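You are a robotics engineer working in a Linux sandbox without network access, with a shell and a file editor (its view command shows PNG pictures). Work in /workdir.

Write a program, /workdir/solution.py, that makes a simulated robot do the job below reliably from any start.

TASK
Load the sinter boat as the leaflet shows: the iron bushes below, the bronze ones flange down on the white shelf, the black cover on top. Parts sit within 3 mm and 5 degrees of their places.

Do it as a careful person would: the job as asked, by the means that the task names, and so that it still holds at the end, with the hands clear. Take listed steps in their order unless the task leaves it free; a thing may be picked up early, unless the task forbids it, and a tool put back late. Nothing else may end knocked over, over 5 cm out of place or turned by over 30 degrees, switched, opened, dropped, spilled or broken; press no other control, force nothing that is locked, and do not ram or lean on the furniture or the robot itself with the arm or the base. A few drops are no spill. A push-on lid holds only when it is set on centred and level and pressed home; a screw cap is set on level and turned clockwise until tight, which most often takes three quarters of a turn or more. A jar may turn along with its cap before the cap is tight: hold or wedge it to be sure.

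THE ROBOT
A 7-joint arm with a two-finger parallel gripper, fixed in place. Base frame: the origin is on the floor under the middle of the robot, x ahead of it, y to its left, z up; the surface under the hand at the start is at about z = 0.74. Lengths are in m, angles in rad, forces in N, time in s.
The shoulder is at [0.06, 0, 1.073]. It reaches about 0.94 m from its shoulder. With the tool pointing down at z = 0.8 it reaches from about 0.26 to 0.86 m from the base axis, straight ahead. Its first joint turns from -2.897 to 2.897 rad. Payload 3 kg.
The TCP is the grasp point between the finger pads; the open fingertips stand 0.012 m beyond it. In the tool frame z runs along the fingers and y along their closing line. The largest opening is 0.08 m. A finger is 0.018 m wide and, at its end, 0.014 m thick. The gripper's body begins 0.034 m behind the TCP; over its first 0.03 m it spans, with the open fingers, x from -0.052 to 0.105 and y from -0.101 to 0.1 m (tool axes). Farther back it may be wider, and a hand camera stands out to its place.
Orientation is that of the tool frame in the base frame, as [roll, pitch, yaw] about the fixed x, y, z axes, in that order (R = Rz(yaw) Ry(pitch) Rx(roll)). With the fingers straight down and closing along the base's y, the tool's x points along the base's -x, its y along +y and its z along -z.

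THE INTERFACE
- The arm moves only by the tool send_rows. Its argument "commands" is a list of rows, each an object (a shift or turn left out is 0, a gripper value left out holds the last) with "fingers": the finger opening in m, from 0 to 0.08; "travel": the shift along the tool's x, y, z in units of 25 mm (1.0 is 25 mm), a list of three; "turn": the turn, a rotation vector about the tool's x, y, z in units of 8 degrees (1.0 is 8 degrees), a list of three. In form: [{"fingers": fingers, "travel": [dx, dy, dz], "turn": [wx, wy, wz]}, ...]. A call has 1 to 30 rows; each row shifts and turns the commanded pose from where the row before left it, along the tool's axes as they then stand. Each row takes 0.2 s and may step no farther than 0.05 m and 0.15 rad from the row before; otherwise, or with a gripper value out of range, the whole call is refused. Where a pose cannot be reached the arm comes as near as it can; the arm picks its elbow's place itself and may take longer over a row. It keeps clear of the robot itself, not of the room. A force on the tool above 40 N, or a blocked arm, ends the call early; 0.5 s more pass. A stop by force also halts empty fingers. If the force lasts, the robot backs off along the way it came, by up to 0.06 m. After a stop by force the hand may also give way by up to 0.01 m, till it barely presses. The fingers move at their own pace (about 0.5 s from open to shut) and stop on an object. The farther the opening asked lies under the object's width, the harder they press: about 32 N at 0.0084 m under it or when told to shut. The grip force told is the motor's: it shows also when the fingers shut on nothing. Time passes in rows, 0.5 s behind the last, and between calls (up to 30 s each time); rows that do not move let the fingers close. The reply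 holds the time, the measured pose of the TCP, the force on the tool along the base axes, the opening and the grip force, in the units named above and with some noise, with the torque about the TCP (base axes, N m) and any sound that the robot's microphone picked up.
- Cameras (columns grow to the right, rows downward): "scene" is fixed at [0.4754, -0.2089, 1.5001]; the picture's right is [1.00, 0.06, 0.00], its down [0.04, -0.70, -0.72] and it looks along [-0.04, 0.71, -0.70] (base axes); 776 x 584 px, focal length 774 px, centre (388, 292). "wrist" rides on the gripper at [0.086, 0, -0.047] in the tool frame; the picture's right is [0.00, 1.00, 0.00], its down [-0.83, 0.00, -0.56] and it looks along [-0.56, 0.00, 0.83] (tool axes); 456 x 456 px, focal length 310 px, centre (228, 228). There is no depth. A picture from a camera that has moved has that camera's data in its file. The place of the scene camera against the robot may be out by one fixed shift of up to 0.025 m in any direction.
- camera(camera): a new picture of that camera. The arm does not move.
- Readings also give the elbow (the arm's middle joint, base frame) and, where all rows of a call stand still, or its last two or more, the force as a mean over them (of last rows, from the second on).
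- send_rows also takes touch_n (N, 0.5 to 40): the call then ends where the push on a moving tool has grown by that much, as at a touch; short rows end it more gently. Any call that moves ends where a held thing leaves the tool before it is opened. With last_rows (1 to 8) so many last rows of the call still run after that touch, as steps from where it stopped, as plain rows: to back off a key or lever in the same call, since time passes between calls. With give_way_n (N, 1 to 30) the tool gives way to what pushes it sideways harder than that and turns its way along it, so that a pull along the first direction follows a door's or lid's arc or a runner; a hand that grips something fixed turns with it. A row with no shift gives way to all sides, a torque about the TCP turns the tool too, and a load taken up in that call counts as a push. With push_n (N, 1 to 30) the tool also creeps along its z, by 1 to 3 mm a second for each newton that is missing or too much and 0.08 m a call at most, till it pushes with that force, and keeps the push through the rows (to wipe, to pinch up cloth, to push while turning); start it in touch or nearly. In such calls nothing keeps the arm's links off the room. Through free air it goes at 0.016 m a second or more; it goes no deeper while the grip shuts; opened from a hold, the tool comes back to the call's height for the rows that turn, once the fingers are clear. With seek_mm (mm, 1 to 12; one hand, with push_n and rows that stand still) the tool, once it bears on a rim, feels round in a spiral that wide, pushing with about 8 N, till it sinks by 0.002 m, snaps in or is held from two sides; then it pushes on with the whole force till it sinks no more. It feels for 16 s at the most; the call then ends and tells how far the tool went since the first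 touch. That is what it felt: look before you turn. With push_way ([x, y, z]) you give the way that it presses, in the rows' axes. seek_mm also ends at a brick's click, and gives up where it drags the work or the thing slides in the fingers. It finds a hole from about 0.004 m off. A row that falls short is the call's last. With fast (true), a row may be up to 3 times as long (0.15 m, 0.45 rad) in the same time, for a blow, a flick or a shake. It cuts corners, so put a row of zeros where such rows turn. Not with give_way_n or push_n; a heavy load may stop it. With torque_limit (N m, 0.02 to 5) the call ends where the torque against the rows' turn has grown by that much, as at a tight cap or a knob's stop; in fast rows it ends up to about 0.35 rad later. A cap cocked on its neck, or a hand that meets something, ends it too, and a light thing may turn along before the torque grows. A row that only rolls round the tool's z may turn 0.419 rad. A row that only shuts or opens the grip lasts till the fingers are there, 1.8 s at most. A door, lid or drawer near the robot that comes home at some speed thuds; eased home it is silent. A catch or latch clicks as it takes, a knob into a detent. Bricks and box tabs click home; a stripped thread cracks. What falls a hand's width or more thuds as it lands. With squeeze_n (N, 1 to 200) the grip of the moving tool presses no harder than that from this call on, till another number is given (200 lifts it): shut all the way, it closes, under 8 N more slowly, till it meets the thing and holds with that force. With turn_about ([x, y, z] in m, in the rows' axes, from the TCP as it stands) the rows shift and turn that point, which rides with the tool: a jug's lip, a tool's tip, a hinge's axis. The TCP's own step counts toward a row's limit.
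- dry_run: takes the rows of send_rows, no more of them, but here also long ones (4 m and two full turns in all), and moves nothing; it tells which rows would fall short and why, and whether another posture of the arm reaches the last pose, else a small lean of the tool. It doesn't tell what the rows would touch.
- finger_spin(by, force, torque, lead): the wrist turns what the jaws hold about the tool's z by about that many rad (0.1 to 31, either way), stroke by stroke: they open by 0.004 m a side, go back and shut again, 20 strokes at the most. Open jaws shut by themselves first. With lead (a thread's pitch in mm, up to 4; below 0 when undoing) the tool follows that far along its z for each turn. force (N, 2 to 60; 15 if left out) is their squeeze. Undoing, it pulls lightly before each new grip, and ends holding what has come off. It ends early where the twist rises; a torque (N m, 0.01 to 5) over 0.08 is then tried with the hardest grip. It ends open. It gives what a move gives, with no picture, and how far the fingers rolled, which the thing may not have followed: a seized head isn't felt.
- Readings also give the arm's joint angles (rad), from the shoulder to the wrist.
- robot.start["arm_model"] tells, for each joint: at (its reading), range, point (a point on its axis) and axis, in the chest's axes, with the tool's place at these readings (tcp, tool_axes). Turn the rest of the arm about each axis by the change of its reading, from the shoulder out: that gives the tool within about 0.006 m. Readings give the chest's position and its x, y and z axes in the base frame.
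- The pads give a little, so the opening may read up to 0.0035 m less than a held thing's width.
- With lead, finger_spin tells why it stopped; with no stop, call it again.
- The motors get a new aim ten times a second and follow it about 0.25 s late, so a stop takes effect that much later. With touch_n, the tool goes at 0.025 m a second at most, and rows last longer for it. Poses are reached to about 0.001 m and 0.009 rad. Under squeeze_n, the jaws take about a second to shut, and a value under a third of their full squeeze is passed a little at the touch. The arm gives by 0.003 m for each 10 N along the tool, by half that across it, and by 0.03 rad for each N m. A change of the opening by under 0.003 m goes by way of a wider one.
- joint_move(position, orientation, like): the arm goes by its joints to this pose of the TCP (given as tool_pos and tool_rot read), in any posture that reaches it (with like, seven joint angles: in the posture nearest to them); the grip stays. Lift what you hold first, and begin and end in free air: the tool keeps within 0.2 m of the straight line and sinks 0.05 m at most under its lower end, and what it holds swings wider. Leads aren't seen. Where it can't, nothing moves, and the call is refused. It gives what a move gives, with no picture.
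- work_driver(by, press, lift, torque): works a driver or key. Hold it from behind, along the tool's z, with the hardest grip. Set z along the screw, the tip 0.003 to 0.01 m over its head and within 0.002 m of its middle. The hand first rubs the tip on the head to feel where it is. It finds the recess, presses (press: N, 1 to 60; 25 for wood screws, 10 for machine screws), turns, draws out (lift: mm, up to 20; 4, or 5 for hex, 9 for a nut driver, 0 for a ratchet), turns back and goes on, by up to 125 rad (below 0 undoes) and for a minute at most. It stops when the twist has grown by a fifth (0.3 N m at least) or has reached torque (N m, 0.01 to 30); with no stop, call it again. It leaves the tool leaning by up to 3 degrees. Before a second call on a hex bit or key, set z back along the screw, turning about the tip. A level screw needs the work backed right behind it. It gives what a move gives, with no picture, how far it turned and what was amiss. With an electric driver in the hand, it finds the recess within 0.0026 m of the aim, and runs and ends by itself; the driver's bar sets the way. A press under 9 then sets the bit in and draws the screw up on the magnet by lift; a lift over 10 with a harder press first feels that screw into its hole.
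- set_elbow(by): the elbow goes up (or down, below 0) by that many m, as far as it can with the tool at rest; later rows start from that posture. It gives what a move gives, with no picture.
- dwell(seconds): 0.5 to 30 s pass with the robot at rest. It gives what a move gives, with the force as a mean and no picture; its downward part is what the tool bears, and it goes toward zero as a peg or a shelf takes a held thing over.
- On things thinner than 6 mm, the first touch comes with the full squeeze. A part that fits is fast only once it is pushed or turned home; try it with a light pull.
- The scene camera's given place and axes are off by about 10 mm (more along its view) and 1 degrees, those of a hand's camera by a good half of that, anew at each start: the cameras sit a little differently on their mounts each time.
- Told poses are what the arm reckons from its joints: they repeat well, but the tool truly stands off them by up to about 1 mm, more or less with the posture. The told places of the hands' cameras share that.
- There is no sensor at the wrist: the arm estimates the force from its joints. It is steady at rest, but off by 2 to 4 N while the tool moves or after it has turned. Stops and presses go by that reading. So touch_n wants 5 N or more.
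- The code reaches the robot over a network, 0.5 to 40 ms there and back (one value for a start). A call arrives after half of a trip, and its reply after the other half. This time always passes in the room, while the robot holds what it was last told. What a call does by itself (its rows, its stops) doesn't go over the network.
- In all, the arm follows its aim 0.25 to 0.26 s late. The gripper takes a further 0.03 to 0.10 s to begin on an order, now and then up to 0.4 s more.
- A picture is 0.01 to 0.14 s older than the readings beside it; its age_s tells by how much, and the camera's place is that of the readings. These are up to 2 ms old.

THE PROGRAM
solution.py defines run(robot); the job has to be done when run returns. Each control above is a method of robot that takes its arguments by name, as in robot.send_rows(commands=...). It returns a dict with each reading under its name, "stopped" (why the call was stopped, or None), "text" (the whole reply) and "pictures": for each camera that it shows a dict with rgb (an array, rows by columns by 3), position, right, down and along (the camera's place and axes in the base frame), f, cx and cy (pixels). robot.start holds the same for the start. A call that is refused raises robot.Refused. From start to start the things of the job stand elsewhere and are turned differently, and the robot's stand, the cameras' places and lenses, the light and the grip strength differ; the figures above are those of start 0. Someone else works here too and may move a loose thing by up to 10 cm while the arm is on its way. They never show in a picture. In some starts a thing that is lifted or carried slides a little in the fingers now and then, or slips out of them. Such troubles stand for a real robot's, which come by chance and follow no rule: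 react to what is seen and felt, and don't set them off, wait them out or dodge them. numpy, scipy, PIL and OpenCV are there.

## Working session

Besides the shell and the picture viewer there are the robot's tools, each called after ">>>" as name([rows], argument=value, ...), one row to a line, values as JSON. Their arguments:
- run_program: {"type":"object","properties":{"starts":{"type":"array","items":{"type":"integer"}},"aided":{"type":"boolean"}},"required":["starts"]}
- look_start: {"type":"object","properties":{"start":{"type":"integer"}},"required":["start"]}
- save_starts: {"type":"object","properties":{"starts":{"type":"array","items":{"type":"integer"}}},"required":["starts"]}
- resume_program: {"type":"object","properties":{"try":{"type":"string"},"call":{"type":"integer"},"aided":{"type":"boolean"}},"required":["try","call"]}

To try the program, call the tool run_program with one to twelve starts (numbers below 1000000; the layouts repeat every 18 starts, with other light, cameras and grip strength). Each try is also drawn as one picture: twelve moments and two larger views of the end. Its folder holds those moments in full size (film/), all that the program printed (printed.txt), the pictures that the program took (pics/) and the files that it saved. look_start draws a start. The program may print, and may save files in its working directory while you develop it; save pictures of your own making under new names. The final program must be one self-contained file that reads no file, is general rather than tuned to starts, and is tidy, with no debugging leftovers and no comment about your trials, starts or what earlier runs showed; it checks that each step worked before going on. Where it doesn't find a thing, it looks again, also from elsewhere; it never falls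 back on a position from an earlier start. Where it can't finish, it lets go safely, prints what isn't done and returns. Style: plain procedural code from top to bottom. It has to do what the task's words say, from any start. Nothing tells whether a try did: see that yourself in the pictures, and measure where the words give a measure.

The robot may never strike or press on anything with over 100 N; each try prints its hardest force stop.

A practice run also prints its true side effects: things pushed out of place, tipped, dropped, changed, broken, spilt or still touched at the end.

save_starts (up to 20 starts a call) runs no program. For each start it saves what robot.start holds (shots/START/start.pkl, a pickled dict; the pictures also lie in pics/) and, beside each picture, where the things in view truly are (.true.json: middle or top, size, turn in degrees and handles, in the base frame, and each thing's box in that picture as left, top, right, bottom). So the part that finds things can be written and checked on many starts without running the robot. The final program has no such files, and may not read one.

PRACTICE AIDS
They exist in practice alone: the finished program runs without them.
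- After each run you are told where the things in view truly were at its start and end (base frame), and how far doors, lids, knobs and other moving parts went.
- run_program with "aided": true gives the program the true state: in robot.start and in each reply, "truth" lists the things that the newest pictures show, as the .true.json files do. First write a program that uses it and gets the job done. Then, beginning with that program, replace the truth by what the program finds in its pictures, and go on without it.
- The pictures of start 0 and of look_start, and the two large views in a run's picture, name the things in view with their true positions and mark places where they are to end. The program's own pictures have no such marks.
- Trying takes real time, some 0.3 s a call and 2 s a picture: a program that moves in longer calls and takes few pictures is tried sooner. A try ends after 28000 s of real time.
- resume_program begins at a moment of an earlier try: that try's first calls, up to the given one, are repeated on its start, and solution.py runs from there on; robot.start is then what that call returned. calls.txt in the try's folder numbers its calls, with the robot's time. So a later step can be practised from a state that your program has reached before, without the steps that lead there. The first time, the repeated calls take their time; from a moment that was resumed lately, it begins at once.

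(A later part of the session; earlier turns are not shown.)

>>> run_program(starts=[0], aided=true)

```text
start 0: the program ran to its end; ended at 31 s after 34 calls; force stops 0; side effects: none; picture: runs/004_start0/film.png
truly, at the start (base frame, m): long iron bush middle [0.301, 0.507, 0.754], turned 37.0 degrees; flanged bronze bush middle [0.245, 0.765, 0.757], turned -21.0 degrees; long iron bush middle [0.136, 0.719, 0.754], turned -171.0 degrees; flanged bronze bush middle [0.32, 0.807, 0.757], turned -138.0 degrees; long iron bush middle [0.042, 0.746, 0.754], turned -136.0 degrees; flanged bronze bush middle [0.228, 0.832, 0.757], turned 62.0 degrees; ceramic prop middle [0.439, 0.681, 0.77], turned 100.0 degrees; ceramic prop middle [0.638, 0.206, 0.77], turned -131.0 degrees; ceramic prop middle [0.777, 0.225, 0.77], turned -113.0 degrees; ceramic prop middle [0.365, 0.456, 0.77], turned 94.0 degrees; ceramic shelf middle [0.569, 0.616, 0.75], turned -19.0 degrees; graphite cover middle [0.687, 0.376, 0.758], turned -48.0 degrees; sinter boat base middle [0.449, 0.541, 0.76], turned -45.0 degrees
truly, at the end (base frame, m): long iron bush middle [0.301, 0.507, 0.754], turned 37.0 degrees; flanged bronze bush middle [0.245, 0.765, 0.757], turned -21.0 degrees; long iron bush middle [0.136, 0.719, 0.754], turned -171.0 degrees; flanged bronze bush middle [0.32, 0.807, 0.757], turned -138.0 degrees; flanged bronze bush middle [0.228, 0.832, 0.757], turned 62.0 degrees; ceramic prop middle [0.439, 0.681, 0.77], turned 100.0 degrees; ceramic prop middle [0.638, 0.206, 0.77], turned -131.0 degrees; ceramic prop middle [0.777, 0.225, 0.77], turned -113.0 degrees; ceramic prop middle [0.365, 0.456, 0.77], turned 94.0 degrees; ceramic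 shelf middle [0.569, 0.616, 0.75], turned -19.0 degrees; graphite cover middle [0.687, 0.376, 0.758], turned -48.0 degrees; plate rest middle [0.654, 0.345, 0.747], turned -48.0 degrees; sinter boat base middle [0.449, 0.541, 0.76], turned -45.0 degrees; leaflet middle [0.674, 0.766, 0.873], turned -45.0 degrees
.0, 1.0, 0.0], [0.0, 0.0, 1.0]]}
go 4 t 0.9 3.9 err [0.5 0.7 0.7] [ 0.0046  0.0019 -0.0004] None [] [1.2, -0.5, 1.0]
go 1 t 0.4 4.6 err [ 0.5 -0.2 -0.8] [-0.0031 -0.009  -0.0004] None [] [2.6, -0.3, 0.2]
snap 0.5 ['stopped', 'text', 'taken', 'truth', 'pictures', 'move']
go 3 t 1.2 5.9 err [ 0.5 -0.2 -0.6] [ 0.0048  0.0064 -0.0018] None [] [1.2, -1.5, -1.2]
go 1 t 0.9 6.7 err [-0.3  0.3 -0.3] [-0.0043 -0.003  -0.0022] None [] [1.6, -0.4, 0.1]
snap 0.4 ['stopped', 'text', 'taken', 'truth', 'pictures', 'move']
go 11 t 3.0 9.4 err [ 0.4 -0.   0.6] [ 0.007  -0.002   0.0004] None [] [0.0, 1.0, 0.0]
go 1 t 0.8 10.1 err [-1.1 -0.   0.2] [-0.0017 -0.0011  0.0024] None [] [2.6, 1.9, -1.0]
snap 0.5 ['stopped', 'text', 'taken', 'truth', 'pictures', 'move']
snap 0.7 ['stopped', 'text', 'taken', 'truth', 'pictures', 'move']
go 11 t 2.1 12.9 err [-0.1  0.2  1.1] [-0.001   0.0032  0.0026] None [] [3.5, 0.0, 0.2]
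go 1 t 0.9 13.6 err [-0.2  0.4 -0.4] [-0.0025  0.0046 -0.0024] None [] [2.6, 1.4, 0.3]
snap 0.5 ['stopped', 'text', 'taken', 'truth', 'pictures', 'move']
go 7 t 2.6 15.8 err [ 1.  -0.1 -0.9] [-0.0011 -0.0011 -0.0024] None [] [2.3, -2.7, 0.0]
go 1 t 0.9 16.5 err [ 0.1 -0.1  0.4] [ 0.0003 -0.0025 -0.0024] None [] [3.4, -2.5, 0.4]
snap 0.5 ['stopped', 'text', 'taken', 'truth', 'pictures', 'move']
go 8 t 1.7 18.9 err [ 0.9 -0.   0.2] [ 0.0003 -0.0025  0.0066] None [] [2.5, -0.1, -0.4]
go 1 t 0.7 19.6 err [-0.2  0.1 -0.6] [-0.0011  0.0061 -0.0024] None [] [1.5, -0.2, -1.0]
snap 0.5 ['stopped', 'text', 'taken', 'truth', 'pictures', 'move']
go 6 t 1.8 21.4 err [0.8 0.3 1. ] [-0.0025  0.0003 -0.0004] None [] [2.6, -0.2, -0.8]
go 1 t 1.1 22.1 err [-0.4  0.1  0.3] [ 0.0018 -0.0039 -0.0004] None [] [2.4, -0.2, -0.1]
snap 0.5 ['stopped', 'text', 'taken', 'truth', 'pictures', 'move']
go 6 t 2.3 24.6 err [-1.2  0.9 -1.7] [0.0025 0.0054 0.0016] None [] [3.6, 0.3, -0.1]
go 1 t 1.1 26.0 err [ 0.7 -1.1  0.2] [ 0.0025 -0.0046  0.0006] None [] [2.5, 1.1, -0.3]
snap 0.5 ['stopped', 'text', 'taken', 'truth', 'pictures', 'move']
snap 0.8 ['stopped', 'text', 'taken', 'truth', 'pictures', 'move']
go 17 t 2.7 30.0 err [ 0.7 -0.3  0.9] [-0.0051  0.0012 -0.0046] None [] [1.9, 1.8, -1.7]
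go 1 t 0.8 30.7 err [-0.3 -0.3 -0.8] [ 0.0037  0.0039 -0.0006] None [] [1.4, 2.0, -1.4]
snap 0.8 ['stopped', 'text', 'taken', 'truth', 'pictures', 'move']
snap 0.7 ['stopped', 'text', 'taken', 'truth', 'pictures', 'move']
every row is in reach
['stopped', 'text', 'every row is in reach', 'truth', 'pictures']
```

```bash
cd /workdir; head -c 2500 runs/004_start0/printed.txt; ls runs/004_start0/pics; python3 - <<'EOF'
import pickle,cv2,numpy as np
L=pickle.load(open('runs/004_start0/log.pkl','rb'))
print(L[1]['text'],L[1]['taken'])
W=[r['pictures']['wrist']['rgb'] for r in L if 'wrist' in r['pictures']]
ims=[cv2.resize(W[i],None,fx=1.5,fy=1.5,interpolation=cv2.INTER_CUBIC) for i in (1,4,5,6,7,8)]
M=np.vstack([np.hstack(ims[:2]),np.hstack(ims[2:4]),np.hstack(ims[4:])])
cv2.imwrite('v/a.png',M[...,::-1])
EOF
```

```text
/workdir/runs/004_start0 True
go 6 t 2.0 1.9 err [-0.1 -0.2 -0.5] [-0.0024  0.0018  0.0027] None [] [1.6, 0.0, 1.2]
go 1 t 0.4 2.6 err [-0.2  0.3  0.7] [-0.0012  0.0017  0.0015] None [] [1.9, -0.3, 1.3]
snap 0.5 ['stopped', 'text', 'taken', 'truth', 'pictures', 'move']
clock: 2.6
tool_pos: [0.3932, 0.484, 1.0664]
tool_rot: [-3.142, -0.202, -2.34]
contact_force: [1.9, -0.3, 1.3]
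torque: [0.06, 0.19, -0.01]
grip_width: 0.0802
grasp_force: 0.0
joint angles: [0.949, 0.244, 0.009, 1.726, 0.031, 1.372, 0.148]
elbow: [0.15, 0.128, 1.3601]
joints allow a turn about the tool's z of: [1.92, -3.84]
chest position: [0.0, -0.0001, 1.0729]
chest axes: [[1.0, 0.0, 0.0], [0.0, 1.0, 0.0], [0.0, 0.0, 1.0]]
{'stopped': None, 'clock': 2.6, 'tool_pos': [0.3932, 0.484, 1.0664], 'tool_rot': [-3.142, -0.202, -2.34], 'contact_force': [1.9, -0.3, 1.3], 'torque': [0.06, 0.19, -0.01], 'grip_width': 0.0802, 'grasp_force': 0.0, 'joint angles': [0.949, 0.244, 0.009, 1.726, 0.031, 1.372, 0.148], 'elbow': [0.15, 0.128, 1.3601], "joints allow a turn about the tool's z of": [1.92, -3.84], 'chest position': [0.0, -0.0001, 1.0729], 'chest axes': [[1.0, 0.0, 0.0], [0.0, 1.0, 0.0], [0.0, 0.0, 1.0]]}
go 4 t 0.9 3.9 err [0.5 0.7 0.7] [ 0.0046  0.0019 -0.0004] None [] [1.2, -0.5, 1.0]
go 1 t 0.4 4.6 err [ 0.5 -0.2 -0.8] [-0.0031 -0.009  -0.0004] None [] [2.6, -0.3, 0.2]
snap 0.5 ['stopped', 'text', 'taken', 'truth', 'pictures', 'move']
go 3 t 1.2 5.9 err [ 0.5 -0.2 -0.6] [ 0.0048  0.0064 -0.0018] None [] [1.2, -1.5, -1.2]
go 1 t 0.9 6.7 err [-0.3  0.3 -0.3] [-0.0043 -0.003  -0.0022] None [] [1.6, -0.4, 0.1]
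snap 0.4 ['stopped', 'text', 'taken', 'truth', 'pictures', 'move']
go 11 t 3.0 9.4 err [ 0.4 -0.   0.6] [ 0.007  -0.002   0.0004] None [] [0.0, 1.0, 0.0]
go 1 t 0.8 10.1 err [-1.1 -0.   0.2] [-0.0017 -0.0011  0.0024] None [] [2.6, 1.9, -1.0]
snap 0.5 ['stopped', 'text', 'taken', 'truth', 'pictures', 'move']
snap 0.7 ['stopped', 'text', 'taken', 'truth', 'pictures', 'move']
go 11 t 2.1 12.9 err [-0.1  0.2  1.1] [-0.001   0.0032  0.0026] None [] [3.5, 0.0, 0.2]
go 1 t 0.9 13.6 err [-0.2  0.4 -0.4] [-0.0025  0.0046 -0.0024] None [] [2.6, 1.4, 0.3]
snap 0.5 ['stopped', 'text', 'taken', 'truth', 'pictures', 'move']
go 7 t 2.6 15.8 err [ 1.  -0.1 -0.9] [-0.0011 -0.0011 -0.0024] None [] [2.3, -2.7, 0.0]
go 1 t 0.9 16.5 err [ 0.1 -0.1  0.4] [ 0.0003 -0.0025 -0.0024] None [] [3.4, -2.5, 0.4]
snap 0.5 ['stopped', 'text', 'taken', 'truth', 'pictures', 'move']
go 8 t 1.7 18.9 err [ 0.9 -0.   0.2] [ 0.0003 000_scene.json
000_scene.png
000_wrist.json
000_wrist.png
003_wrist.json
003_wrist.png
006_wrist.json
006_wrist.png
010_wrist.json
010_wrist.png
013_wrist.json
013_wrist.png
014_scene.json
014_scene.png
017_wrist.json
017_wrist.png
021_wrist.json
021_wrist.png
024_wrist.json
024_wrist.png
028_wrist.json
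028_wrist.png
031_wrist.json
031_wrist.png
032_scene.json
032_scene.png
035_wrist.json
035_wrist.png
036_scene.json
036_scene.png
taken 
```

View /workdir/v/a.png

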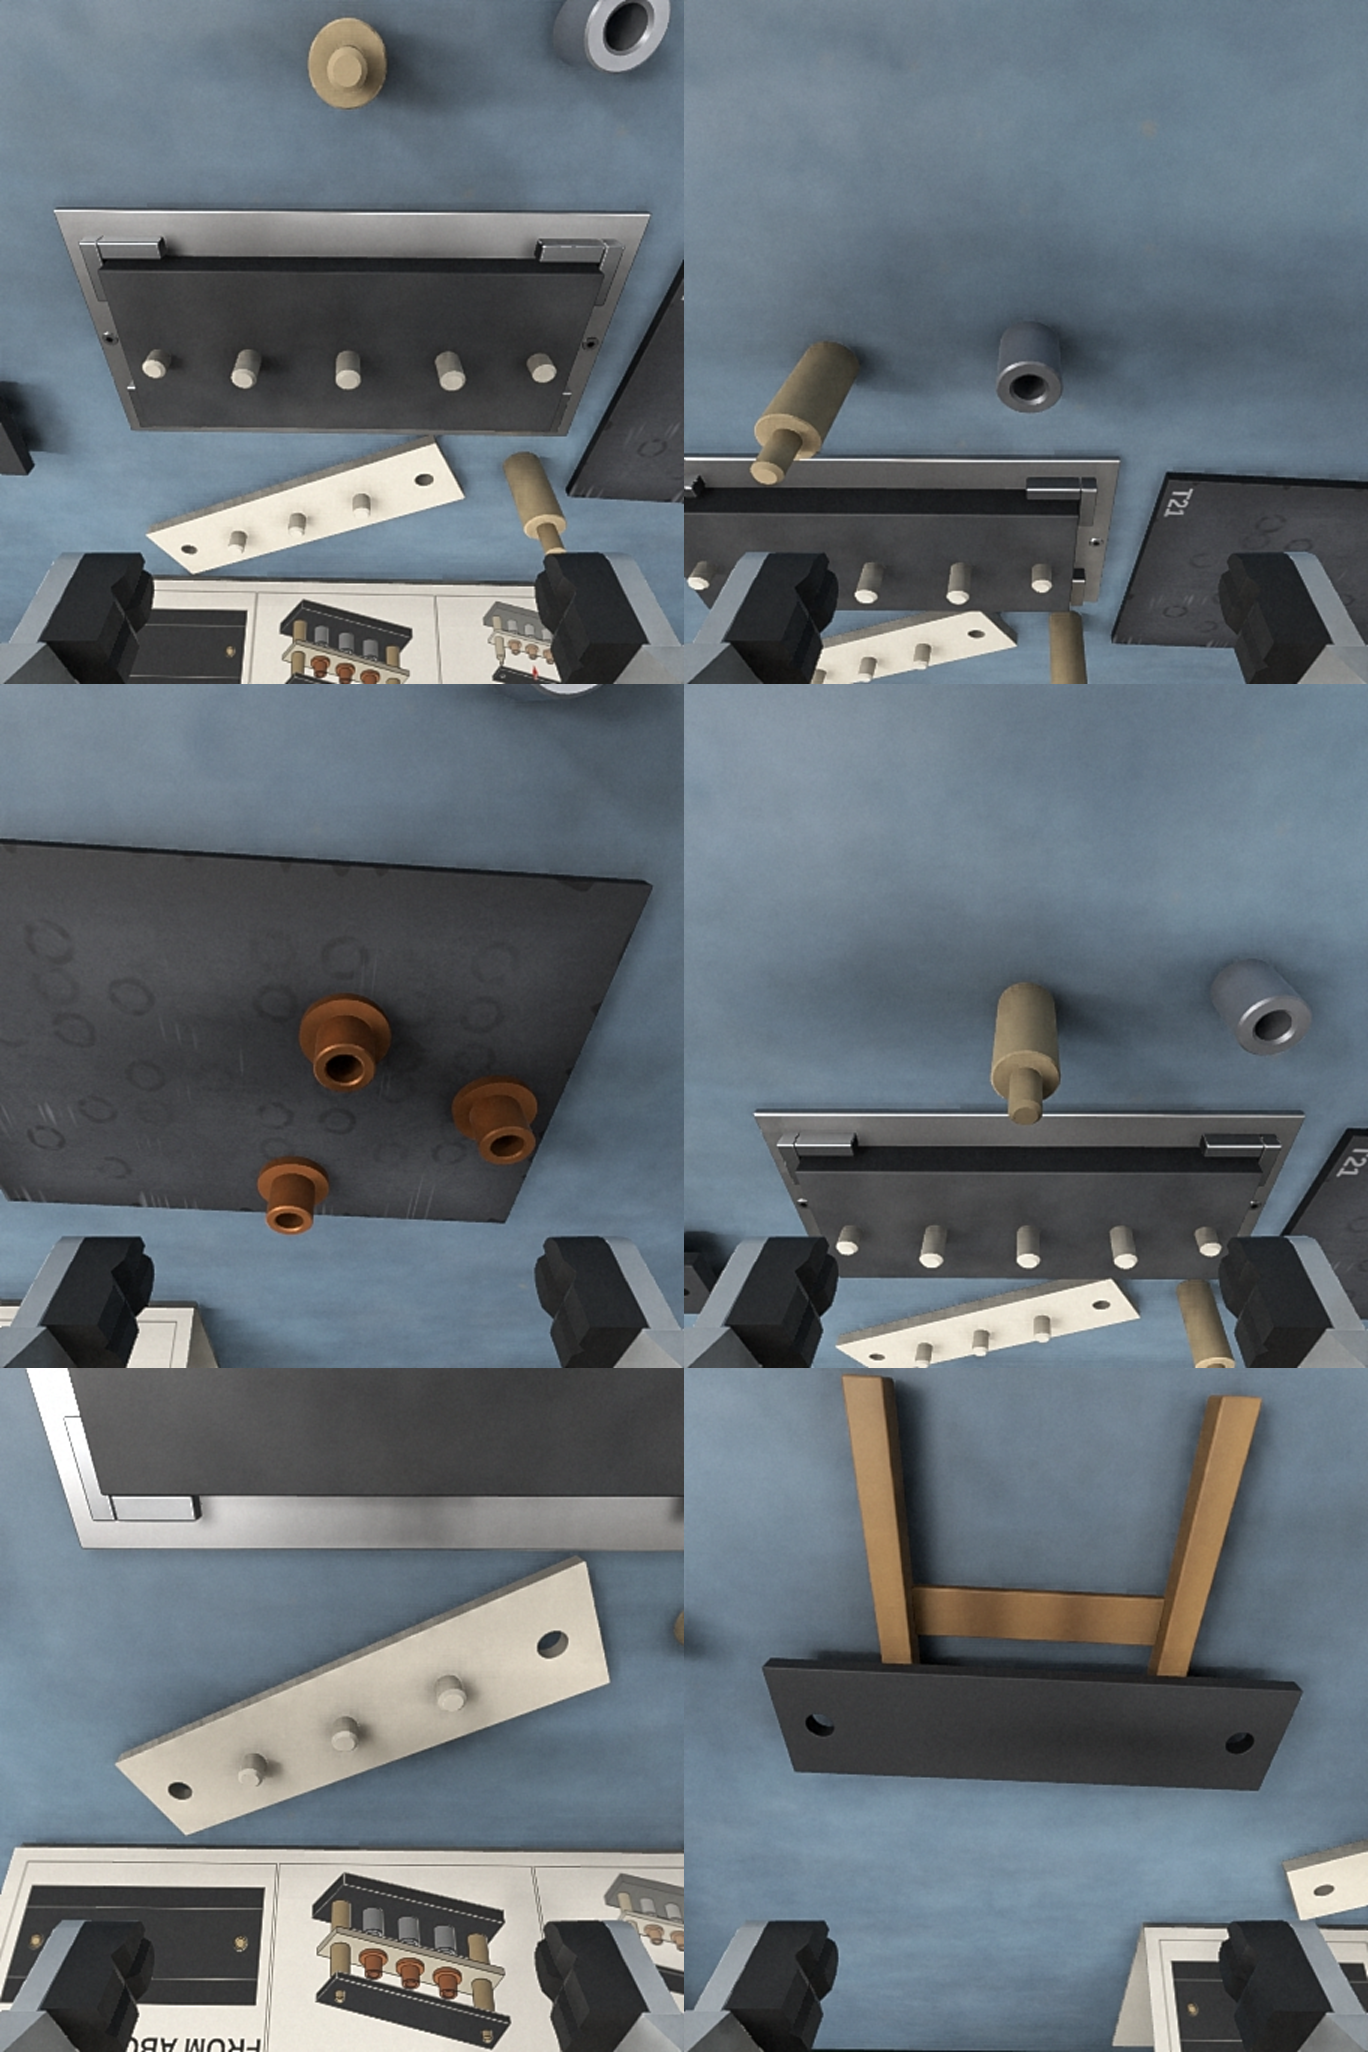

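```bash
cd /workdir; cat > solution.py <<'EOF'
import numpy as np, pickle, time, os
from scipy.spatial.transform import Rotation as Rot
def pose(r):
    return np.array(r['tool_pos']), Rot.from_euler('xyz', r['tool_rot']).as_matrix()
def rows_to(p0,R0,p1,R1,step=0.045,ang=0.14):
    rv=Rot.from_matrix(R0.T@R1).as_rotvec()
    n=int(max(1,np.ceil(np.linalg.norm(p1-p0)/step),np.ceil(np.linalg.norm(rv)/ang)))
    rows=[];R=R0
    for i in range(n):
        rows.append({'travel':list(R.T@(p1-p0)/n/0.025),'turn':list(rv/n/np.radians(8))})
        R=R@Rot.from_rotvec(rv/n).as_matrix()
    return rows
def run(robot):
    st={'r':robot.start}; log=[]
    def go(p1,R1):
        p0,R0=pose(st['r']); rows=rows_to(p0,R0,p1,R1)
        for k in range(0,len(rows),30):
            t=time.time(); r=robot.send_rows(commands=rows[k:k+30]); st['r']=r
        p,R=pose(r)
        print('go',len(rows),r['clock'],'err',np.round((p-p1)*1000,1),np.round(Rot.from_matrix(R@R1.T).as_rotvec(),4),r['stopped'],r['joint angles'])
    def snap(c='wrist'):
        r=robot.camera(camera=c); r['move']=st['r']; log.append(r); return r
    def raw(rows,**k):
        r=robot.send_rows(commands=rows,**k); st['r']=r; print(rows[0],len(rows),r['clock'],r['tool_pos'],r['tool_rot'],r['contact_force'],r['stopped'])
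    for i in range(3): raw([{}])
    for i in range(8): raw([{'travel':[0.01,0,0]}])
    for i in range(5): raw([{'travel':[-0.02,0,0]}])
    for i in range(3): raw([{}]*5)
    raw([{'travel':[0,1,0]}]*3)
    for i in range(3): raw([{}]*2)
    raw([{'travel':[0,-1,0]}]*3)
    for i in range(3): raw([{}]*2)
    c=robot.start['pictures']['scene']
    p=c['position']+0.5*c['along']+0.08*c['down']
    R=np.column_stack([-c['right'],c['along'],c['down']]); R=Rot.from_matrix(R).as_matrix()
    print(np.linalg.det(R))
    for a in (0,0.8,1.57,-1.57):
        go(p,R@Rot.from_euler('z',a).as_matrix()); snap('scene')
    raw([{'fingers':0.02}]); snap('scene'); snap()
    pickle.dump(log,open('log.pkl','wb'))
EOF
```

```text
(no output)
```

>>> run_program(starts=[0])

```text
start 0: the program ran to its end; ended at 36 s after 38 calls; force stops 0; side effects: none; picture: runs/005_start0/film.png
truly, at the start (base frame, m): long iron bush middle [0.301, 0.507, 0.754], turned 37.0 degrees; flanged bronze bush middle [0.245, 0.765, 0.757], turned -21.0 degrees; long iron bush middle [0.136, 0.719, 0.754], turned -171.0 degrees; flanged bronze bush middle [0.32, 0.807, 0.757], turned -138.0 degrees; long iron bush middle [0.042, 0.746, 0.754], turned -136.0 degrees; flanged bronze bush middle [0.228, 0.832, 0.757], turned 62.0 degrees; ceramic prop middle [0.439, 0.681, 0.77], turned 100.0 degrees; ceramic prop middle [0.638, 0.206, 0.77], turned -131.0 degrees; ceramic prop middle [0.777, 0.225, 0.77], turned -113.0 degrees; ceramic prop middle [0.365, 0.456, 0.77], turned 94.0 degrees; ceramic shelf middle [0.569, 0.616, 0.75], turned -19.0 degrees; graphite cover middle [0.687, 0.376, 0.758], turned -48.0 degrees; sinter boat base middle [0.449, 0.541, 0.76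], turned -45.0 degrees
truly, at the end (base frame, m): flanged bronze bush middle [0.245, 0.765, 0.757], turned -21.0 degrees; long iron bush middle [0.136, 0.719, 0.754], turned -171.0 degrees; long iron bush middle [0.042, 0.746, 0.754], turned -136.0 degrees; flanged bronze bush middle [0.228, 0.832, 0.757], turned 62.0 degrees; ceramic prop middle [0.638, 0.206, 0.77], turned -131.0 degrees; ceramic prop middle [0.777, 0.225, 0.77], turned -113.0 degrees; ceramic shelf middle [0.569, 0.616, 0.75], turned -19.0 degrees; graphite cover middle [0.687, 0.376, 0.758], turned -48.0 degrees
 1.0789] [3.142, 0.0, -3.141] [-0.1, -0.2, 0.4] None
{'travel': [0.01, 0, 0]} 1 5.0 [0.3345, 0.4482, 1.079] [3.142, 0.0, -3.141] [1.9, 0.6, -0.1] None
{'travel': [0.01, 0, 0]} 1 5.8 [0.3345, 0.4482, 1.0788] [3.142, 0.0, -3.141] [2.0, 0.9, 0.0] None
{'travel': [0.01, 0, 0]} 1 6.5 [0.3345, 0.4482, 1.0789] [3.142, 0.0, -3.141] [1.7, 0.6, 0.2] None
{'travel': [0.01, 0, 0]} 1 7.2 [0.3345, 0.4482, 1.0789] [3.142, 0.0, -3.141] [1.5, 0.6, 0.1] None
{'travel': [0.01, 0, 0]} 1 7.9 [0.3345, 0.4482, 1.0789] [3.142, 0.0, -3.141] [1.6, 0.7, 0.1] None
{'travel': [-0.02, 0, 0]} 1 8.6 [0.3345, 0.4482, 1.0789] [3.142, 0.0, -3.141] [1.7, 0.6, -0.1] None
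{'travel': [-0.02, 0, 0]} 1 9.3 [0.3345, 0.4482, 1.0789] [3.142, 0.0, -3.141] [1.7, 0.6, -0.2] None
{'travel': [-0.02, 0, 0]} 1 10.1 [0.3354, 0.4483, 1.0787] [3.142, 0.0, -3.141] [2.3, 0.6, -1.2] None
{'travel': [-0.02, 0, 0]} 1 10.8 [0.3354, 0.4483, 1.0788] [3.142, 0.0, -3.141] [2.2, 0.6, -1.2] None
{'travel': [-0.02, 0, 0]} 1 11.5 [0.3367, 0.448, 1.0787] [3.142, 0.0, -3.141] [1.5, 0.7, -0.9] None
{} 5 13.0 [0.3367, 0.4481, 1.0788] [3.142, 0.0, -3.141] [1.7, 1.2, -1.0] None
{} 5 14.5 [0.3367, 0.4481, 1.0788] [3.142, 0.0, -3.141] [1.3, 1.2, -1.1] None
{} 5 16.0 [0.3367, 0.448, 1.0788] [3.142, 0.0, -3.141] [0.9, 0.5, -0.9] None
{'travel': [0, 1, 0]} 3 17.1 [0.3361, 0.5237, 1.0791] [-3.14, 0.0, -3.141] [1.0, 0.8, -1.5] None
{} 2 18.1 [0.3364, 0.5233, 1.0789] [3.142, 0.0, -3.141] [1.2, 1.5, -1.3] None
{} 2 19.0 [0.3364, 0.5233, 1.0789] [3.142, 0.0, -3.141] [1.2, 1.7, -1.4] None
{} 2 19.9 [0.3364, 0.5233, 1.0789] [3.142, 0.0, -3.141] [1.0, 2.1, -1.4] None
{'travel': [0, -1, 0]} 3 21.0 [0.3361, 0.4478, 1.0785] [3.14, 0.0, -3.141] [1.6, 0.4, -0.6] None
{} 2 21.9 [0.3363, 0.4477, 1.0789] [3.142, 0.0, -3.141] [1.9, -0.2, -0.6] None
{} 2 22.8 [0.3364, 0.4477, 1.0789] [3.142, 0.0, -3.141] [1.6, 0.3, -0.4] None
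{} 2 23.7 [0.3364, 0.4477, 1.0789] [3.142, 0.0, -3.141] [1.6, 0.5, -0.9] None
1.0
go 9 26.1 err [-0.5 -0.4  0. ] [ 0.0029  0.0042 -0.005 ] None [0.724, -0.251, -0.175, 2.332, -0.696, 1.525, 0.714]
go 6 27.8 err [ 0.4  0.8 -0.6] [-0.0034 -0.0055  0.0041] None [0.649, -0.248, -0.101, 2.337, -0.693, 1.506, 1.508]
go 6 30.0 err [ 0.1 -0.4  0. ] [0.0015 0.0036 0.0011] None [-0.361, -0.386, 0.82, 2.363, -0.456, 1.349, 2.059]
go 23 35.2 err [-0.3  0.  -0.1] [-0.006  -0.0052  0.0011] None [0.058, -0.281, 0.447, 2.351, -0.588, 1.428, -0.956]
{'fingers': 0.02} 1 36.3 [0.4574, 0.0927, 1.0936] [-3.134, -0.779, -1.519] [1.7, -1.2, -0.6] None
```

```bash
cd /workdir; head -8 runs/005_start0/printed.txt; python3 - <<'EOF'
import pickle,cv2,numpy as np
from scipy.spatial.transform import Rotation as Rot
L=pickle.load(open('runs/005_start0/log.pkl','rb'))
ims=[]
for i in (0,2,3):
    r=L[i];c=r['pictures']['scene'];im=c['rgb'].copy()
    p=np.array(r['move']['tool_pos']);R=Rot.from_euler('xyz',r['move']['tool_rot']).as_matrix()
    def pr(q):
        d=p+R@np.array(q)-c['position'];return (int(c['cx']+c['f']*d@c['right']/(d@c['along'])),int(c['cy']+c['f']*d@c['down']/(d@c['along'])))
    ax=0 if i==0 else 1
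    for a in np.arange(-0.12,0.121,0.02):
        for z in np.arange(-0.2,0.021,0.02):
            q=[0,0,z];q[ax]=a
            cv2.circle(im,pr(q),1,(255,0,0) if abs(a)>1e-6 and abs(z)>1e-6 else (0,255,0),-1)
    ims.append(cv2.resize(im[60:480,170:610],None,fx=1.6,fy=1.6,interpolation=cv2.INTER_CUBIC))
ims.append(cv2.resize(L[-1]['pictures']['wrist']['rgb'],ims[0].shape[1::-1]))
cv2.imwrite('v/a.png',np.vstack([np.hstack(ims[:2]),np.hstack(ims[2:])])[...,::-1])
EOF
```

```text
{} 1 0.8 [0.3355, 0.448, 1.0788] [3.142, 0.0, -3.141] [0.2, -0.2, 0.2] None
{} 1 1.5 [0.3355, 0.448, 1.0789] [3.142, 0.0, -3.141] [0.0, -0.1, -0.1] None
{} 1 2.2 [0.3355, 0.448, 1.0789] [3.142, 0.0, -3.141] [0.1, -0.1, 0.3] None
{'travel': [0.01, 0, 0]} 1 2.9 [0.3355, 0.448, 1.0789] [3.142, 0.0, -3.141] [0.1, 0.1, 0.4] None
{'travel': [0.01, 0, 0]} 1 3.6 [0.3355, 0.448, 1.0789] [3.142, 0.0, -3.141] [0.0, 0.1, 0.3] None
{'travel': [0.01, 0, 0]} 1 4.3 [0.3355, 0.448, 1.0789] [3.142, 0.0, -3.141] [-0.1, -0.2, 0.4] None
{'travel': [0.01, 0, 0]} 1 5.0 [0.3345, 0.4482, 1.079] [3.142, 0.0, -3.141] [1.9, 0.6, -0.1] None
{'travel': [0.01, 0, 0]} 1 5.8 [0.3345, 0.4482, 1.0788] [3.142, 0.0, -3.141] [2.0, 0.9, 0.0] None
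```

View /workdir/v/a.png

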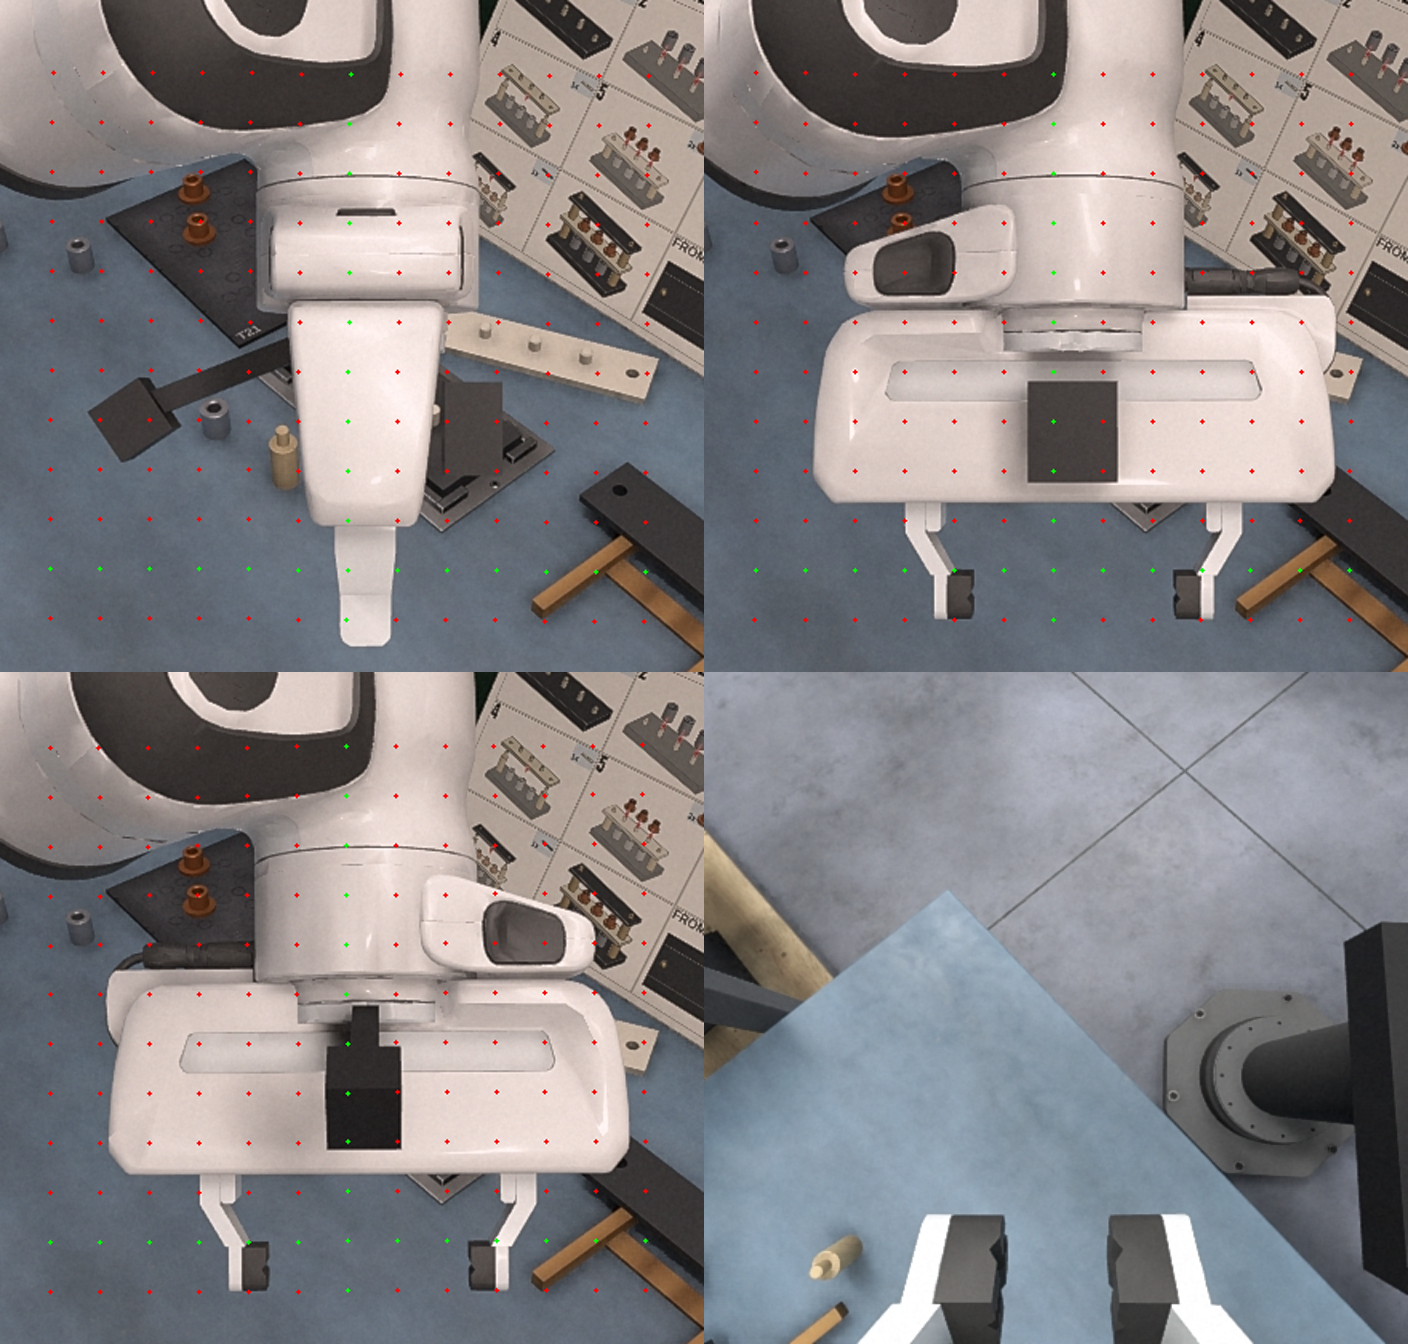

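```bash
mkdir -p /workdir/src; cd /workdir; cat > src/vis0.py <<'EOF'
import numpy as np, cv2
from scipy.spatial.transform import Rotation
def turn(v): return cv2.Rodrigues(np.asarray(v,float))[0]
def unit(v): return v/np.linalg.norm(v,axis=-1,keepdims=True)
EOF
python3 - <<'EOF'
import pickle,cv2,numpy as np
L=pickle.load(open('runs/004_start0/log.pkl','rb'))
W=[r['pictures']['wrist']['rgb'] for r in L if 'wrist' in r['pictures']]
def cr(i,x,y,s=45): return cv2.resize(W[i][y-s:y+s,x-s:x+s],(450,450),interpolation=cv2.INTER_CUBIC)
ims=[cr(4,230,245),cr(5,230,240),cr(6,228,248,55),cr(1,130,245),cr(7,335,200),cr(8,80,230)]
cv2.imwrite('v/a.png',np.vstack([np.hstack(ims[:3]),np.hstack(ims[3:])])[...,::-1])
EOF
```

```text
(no output)
```

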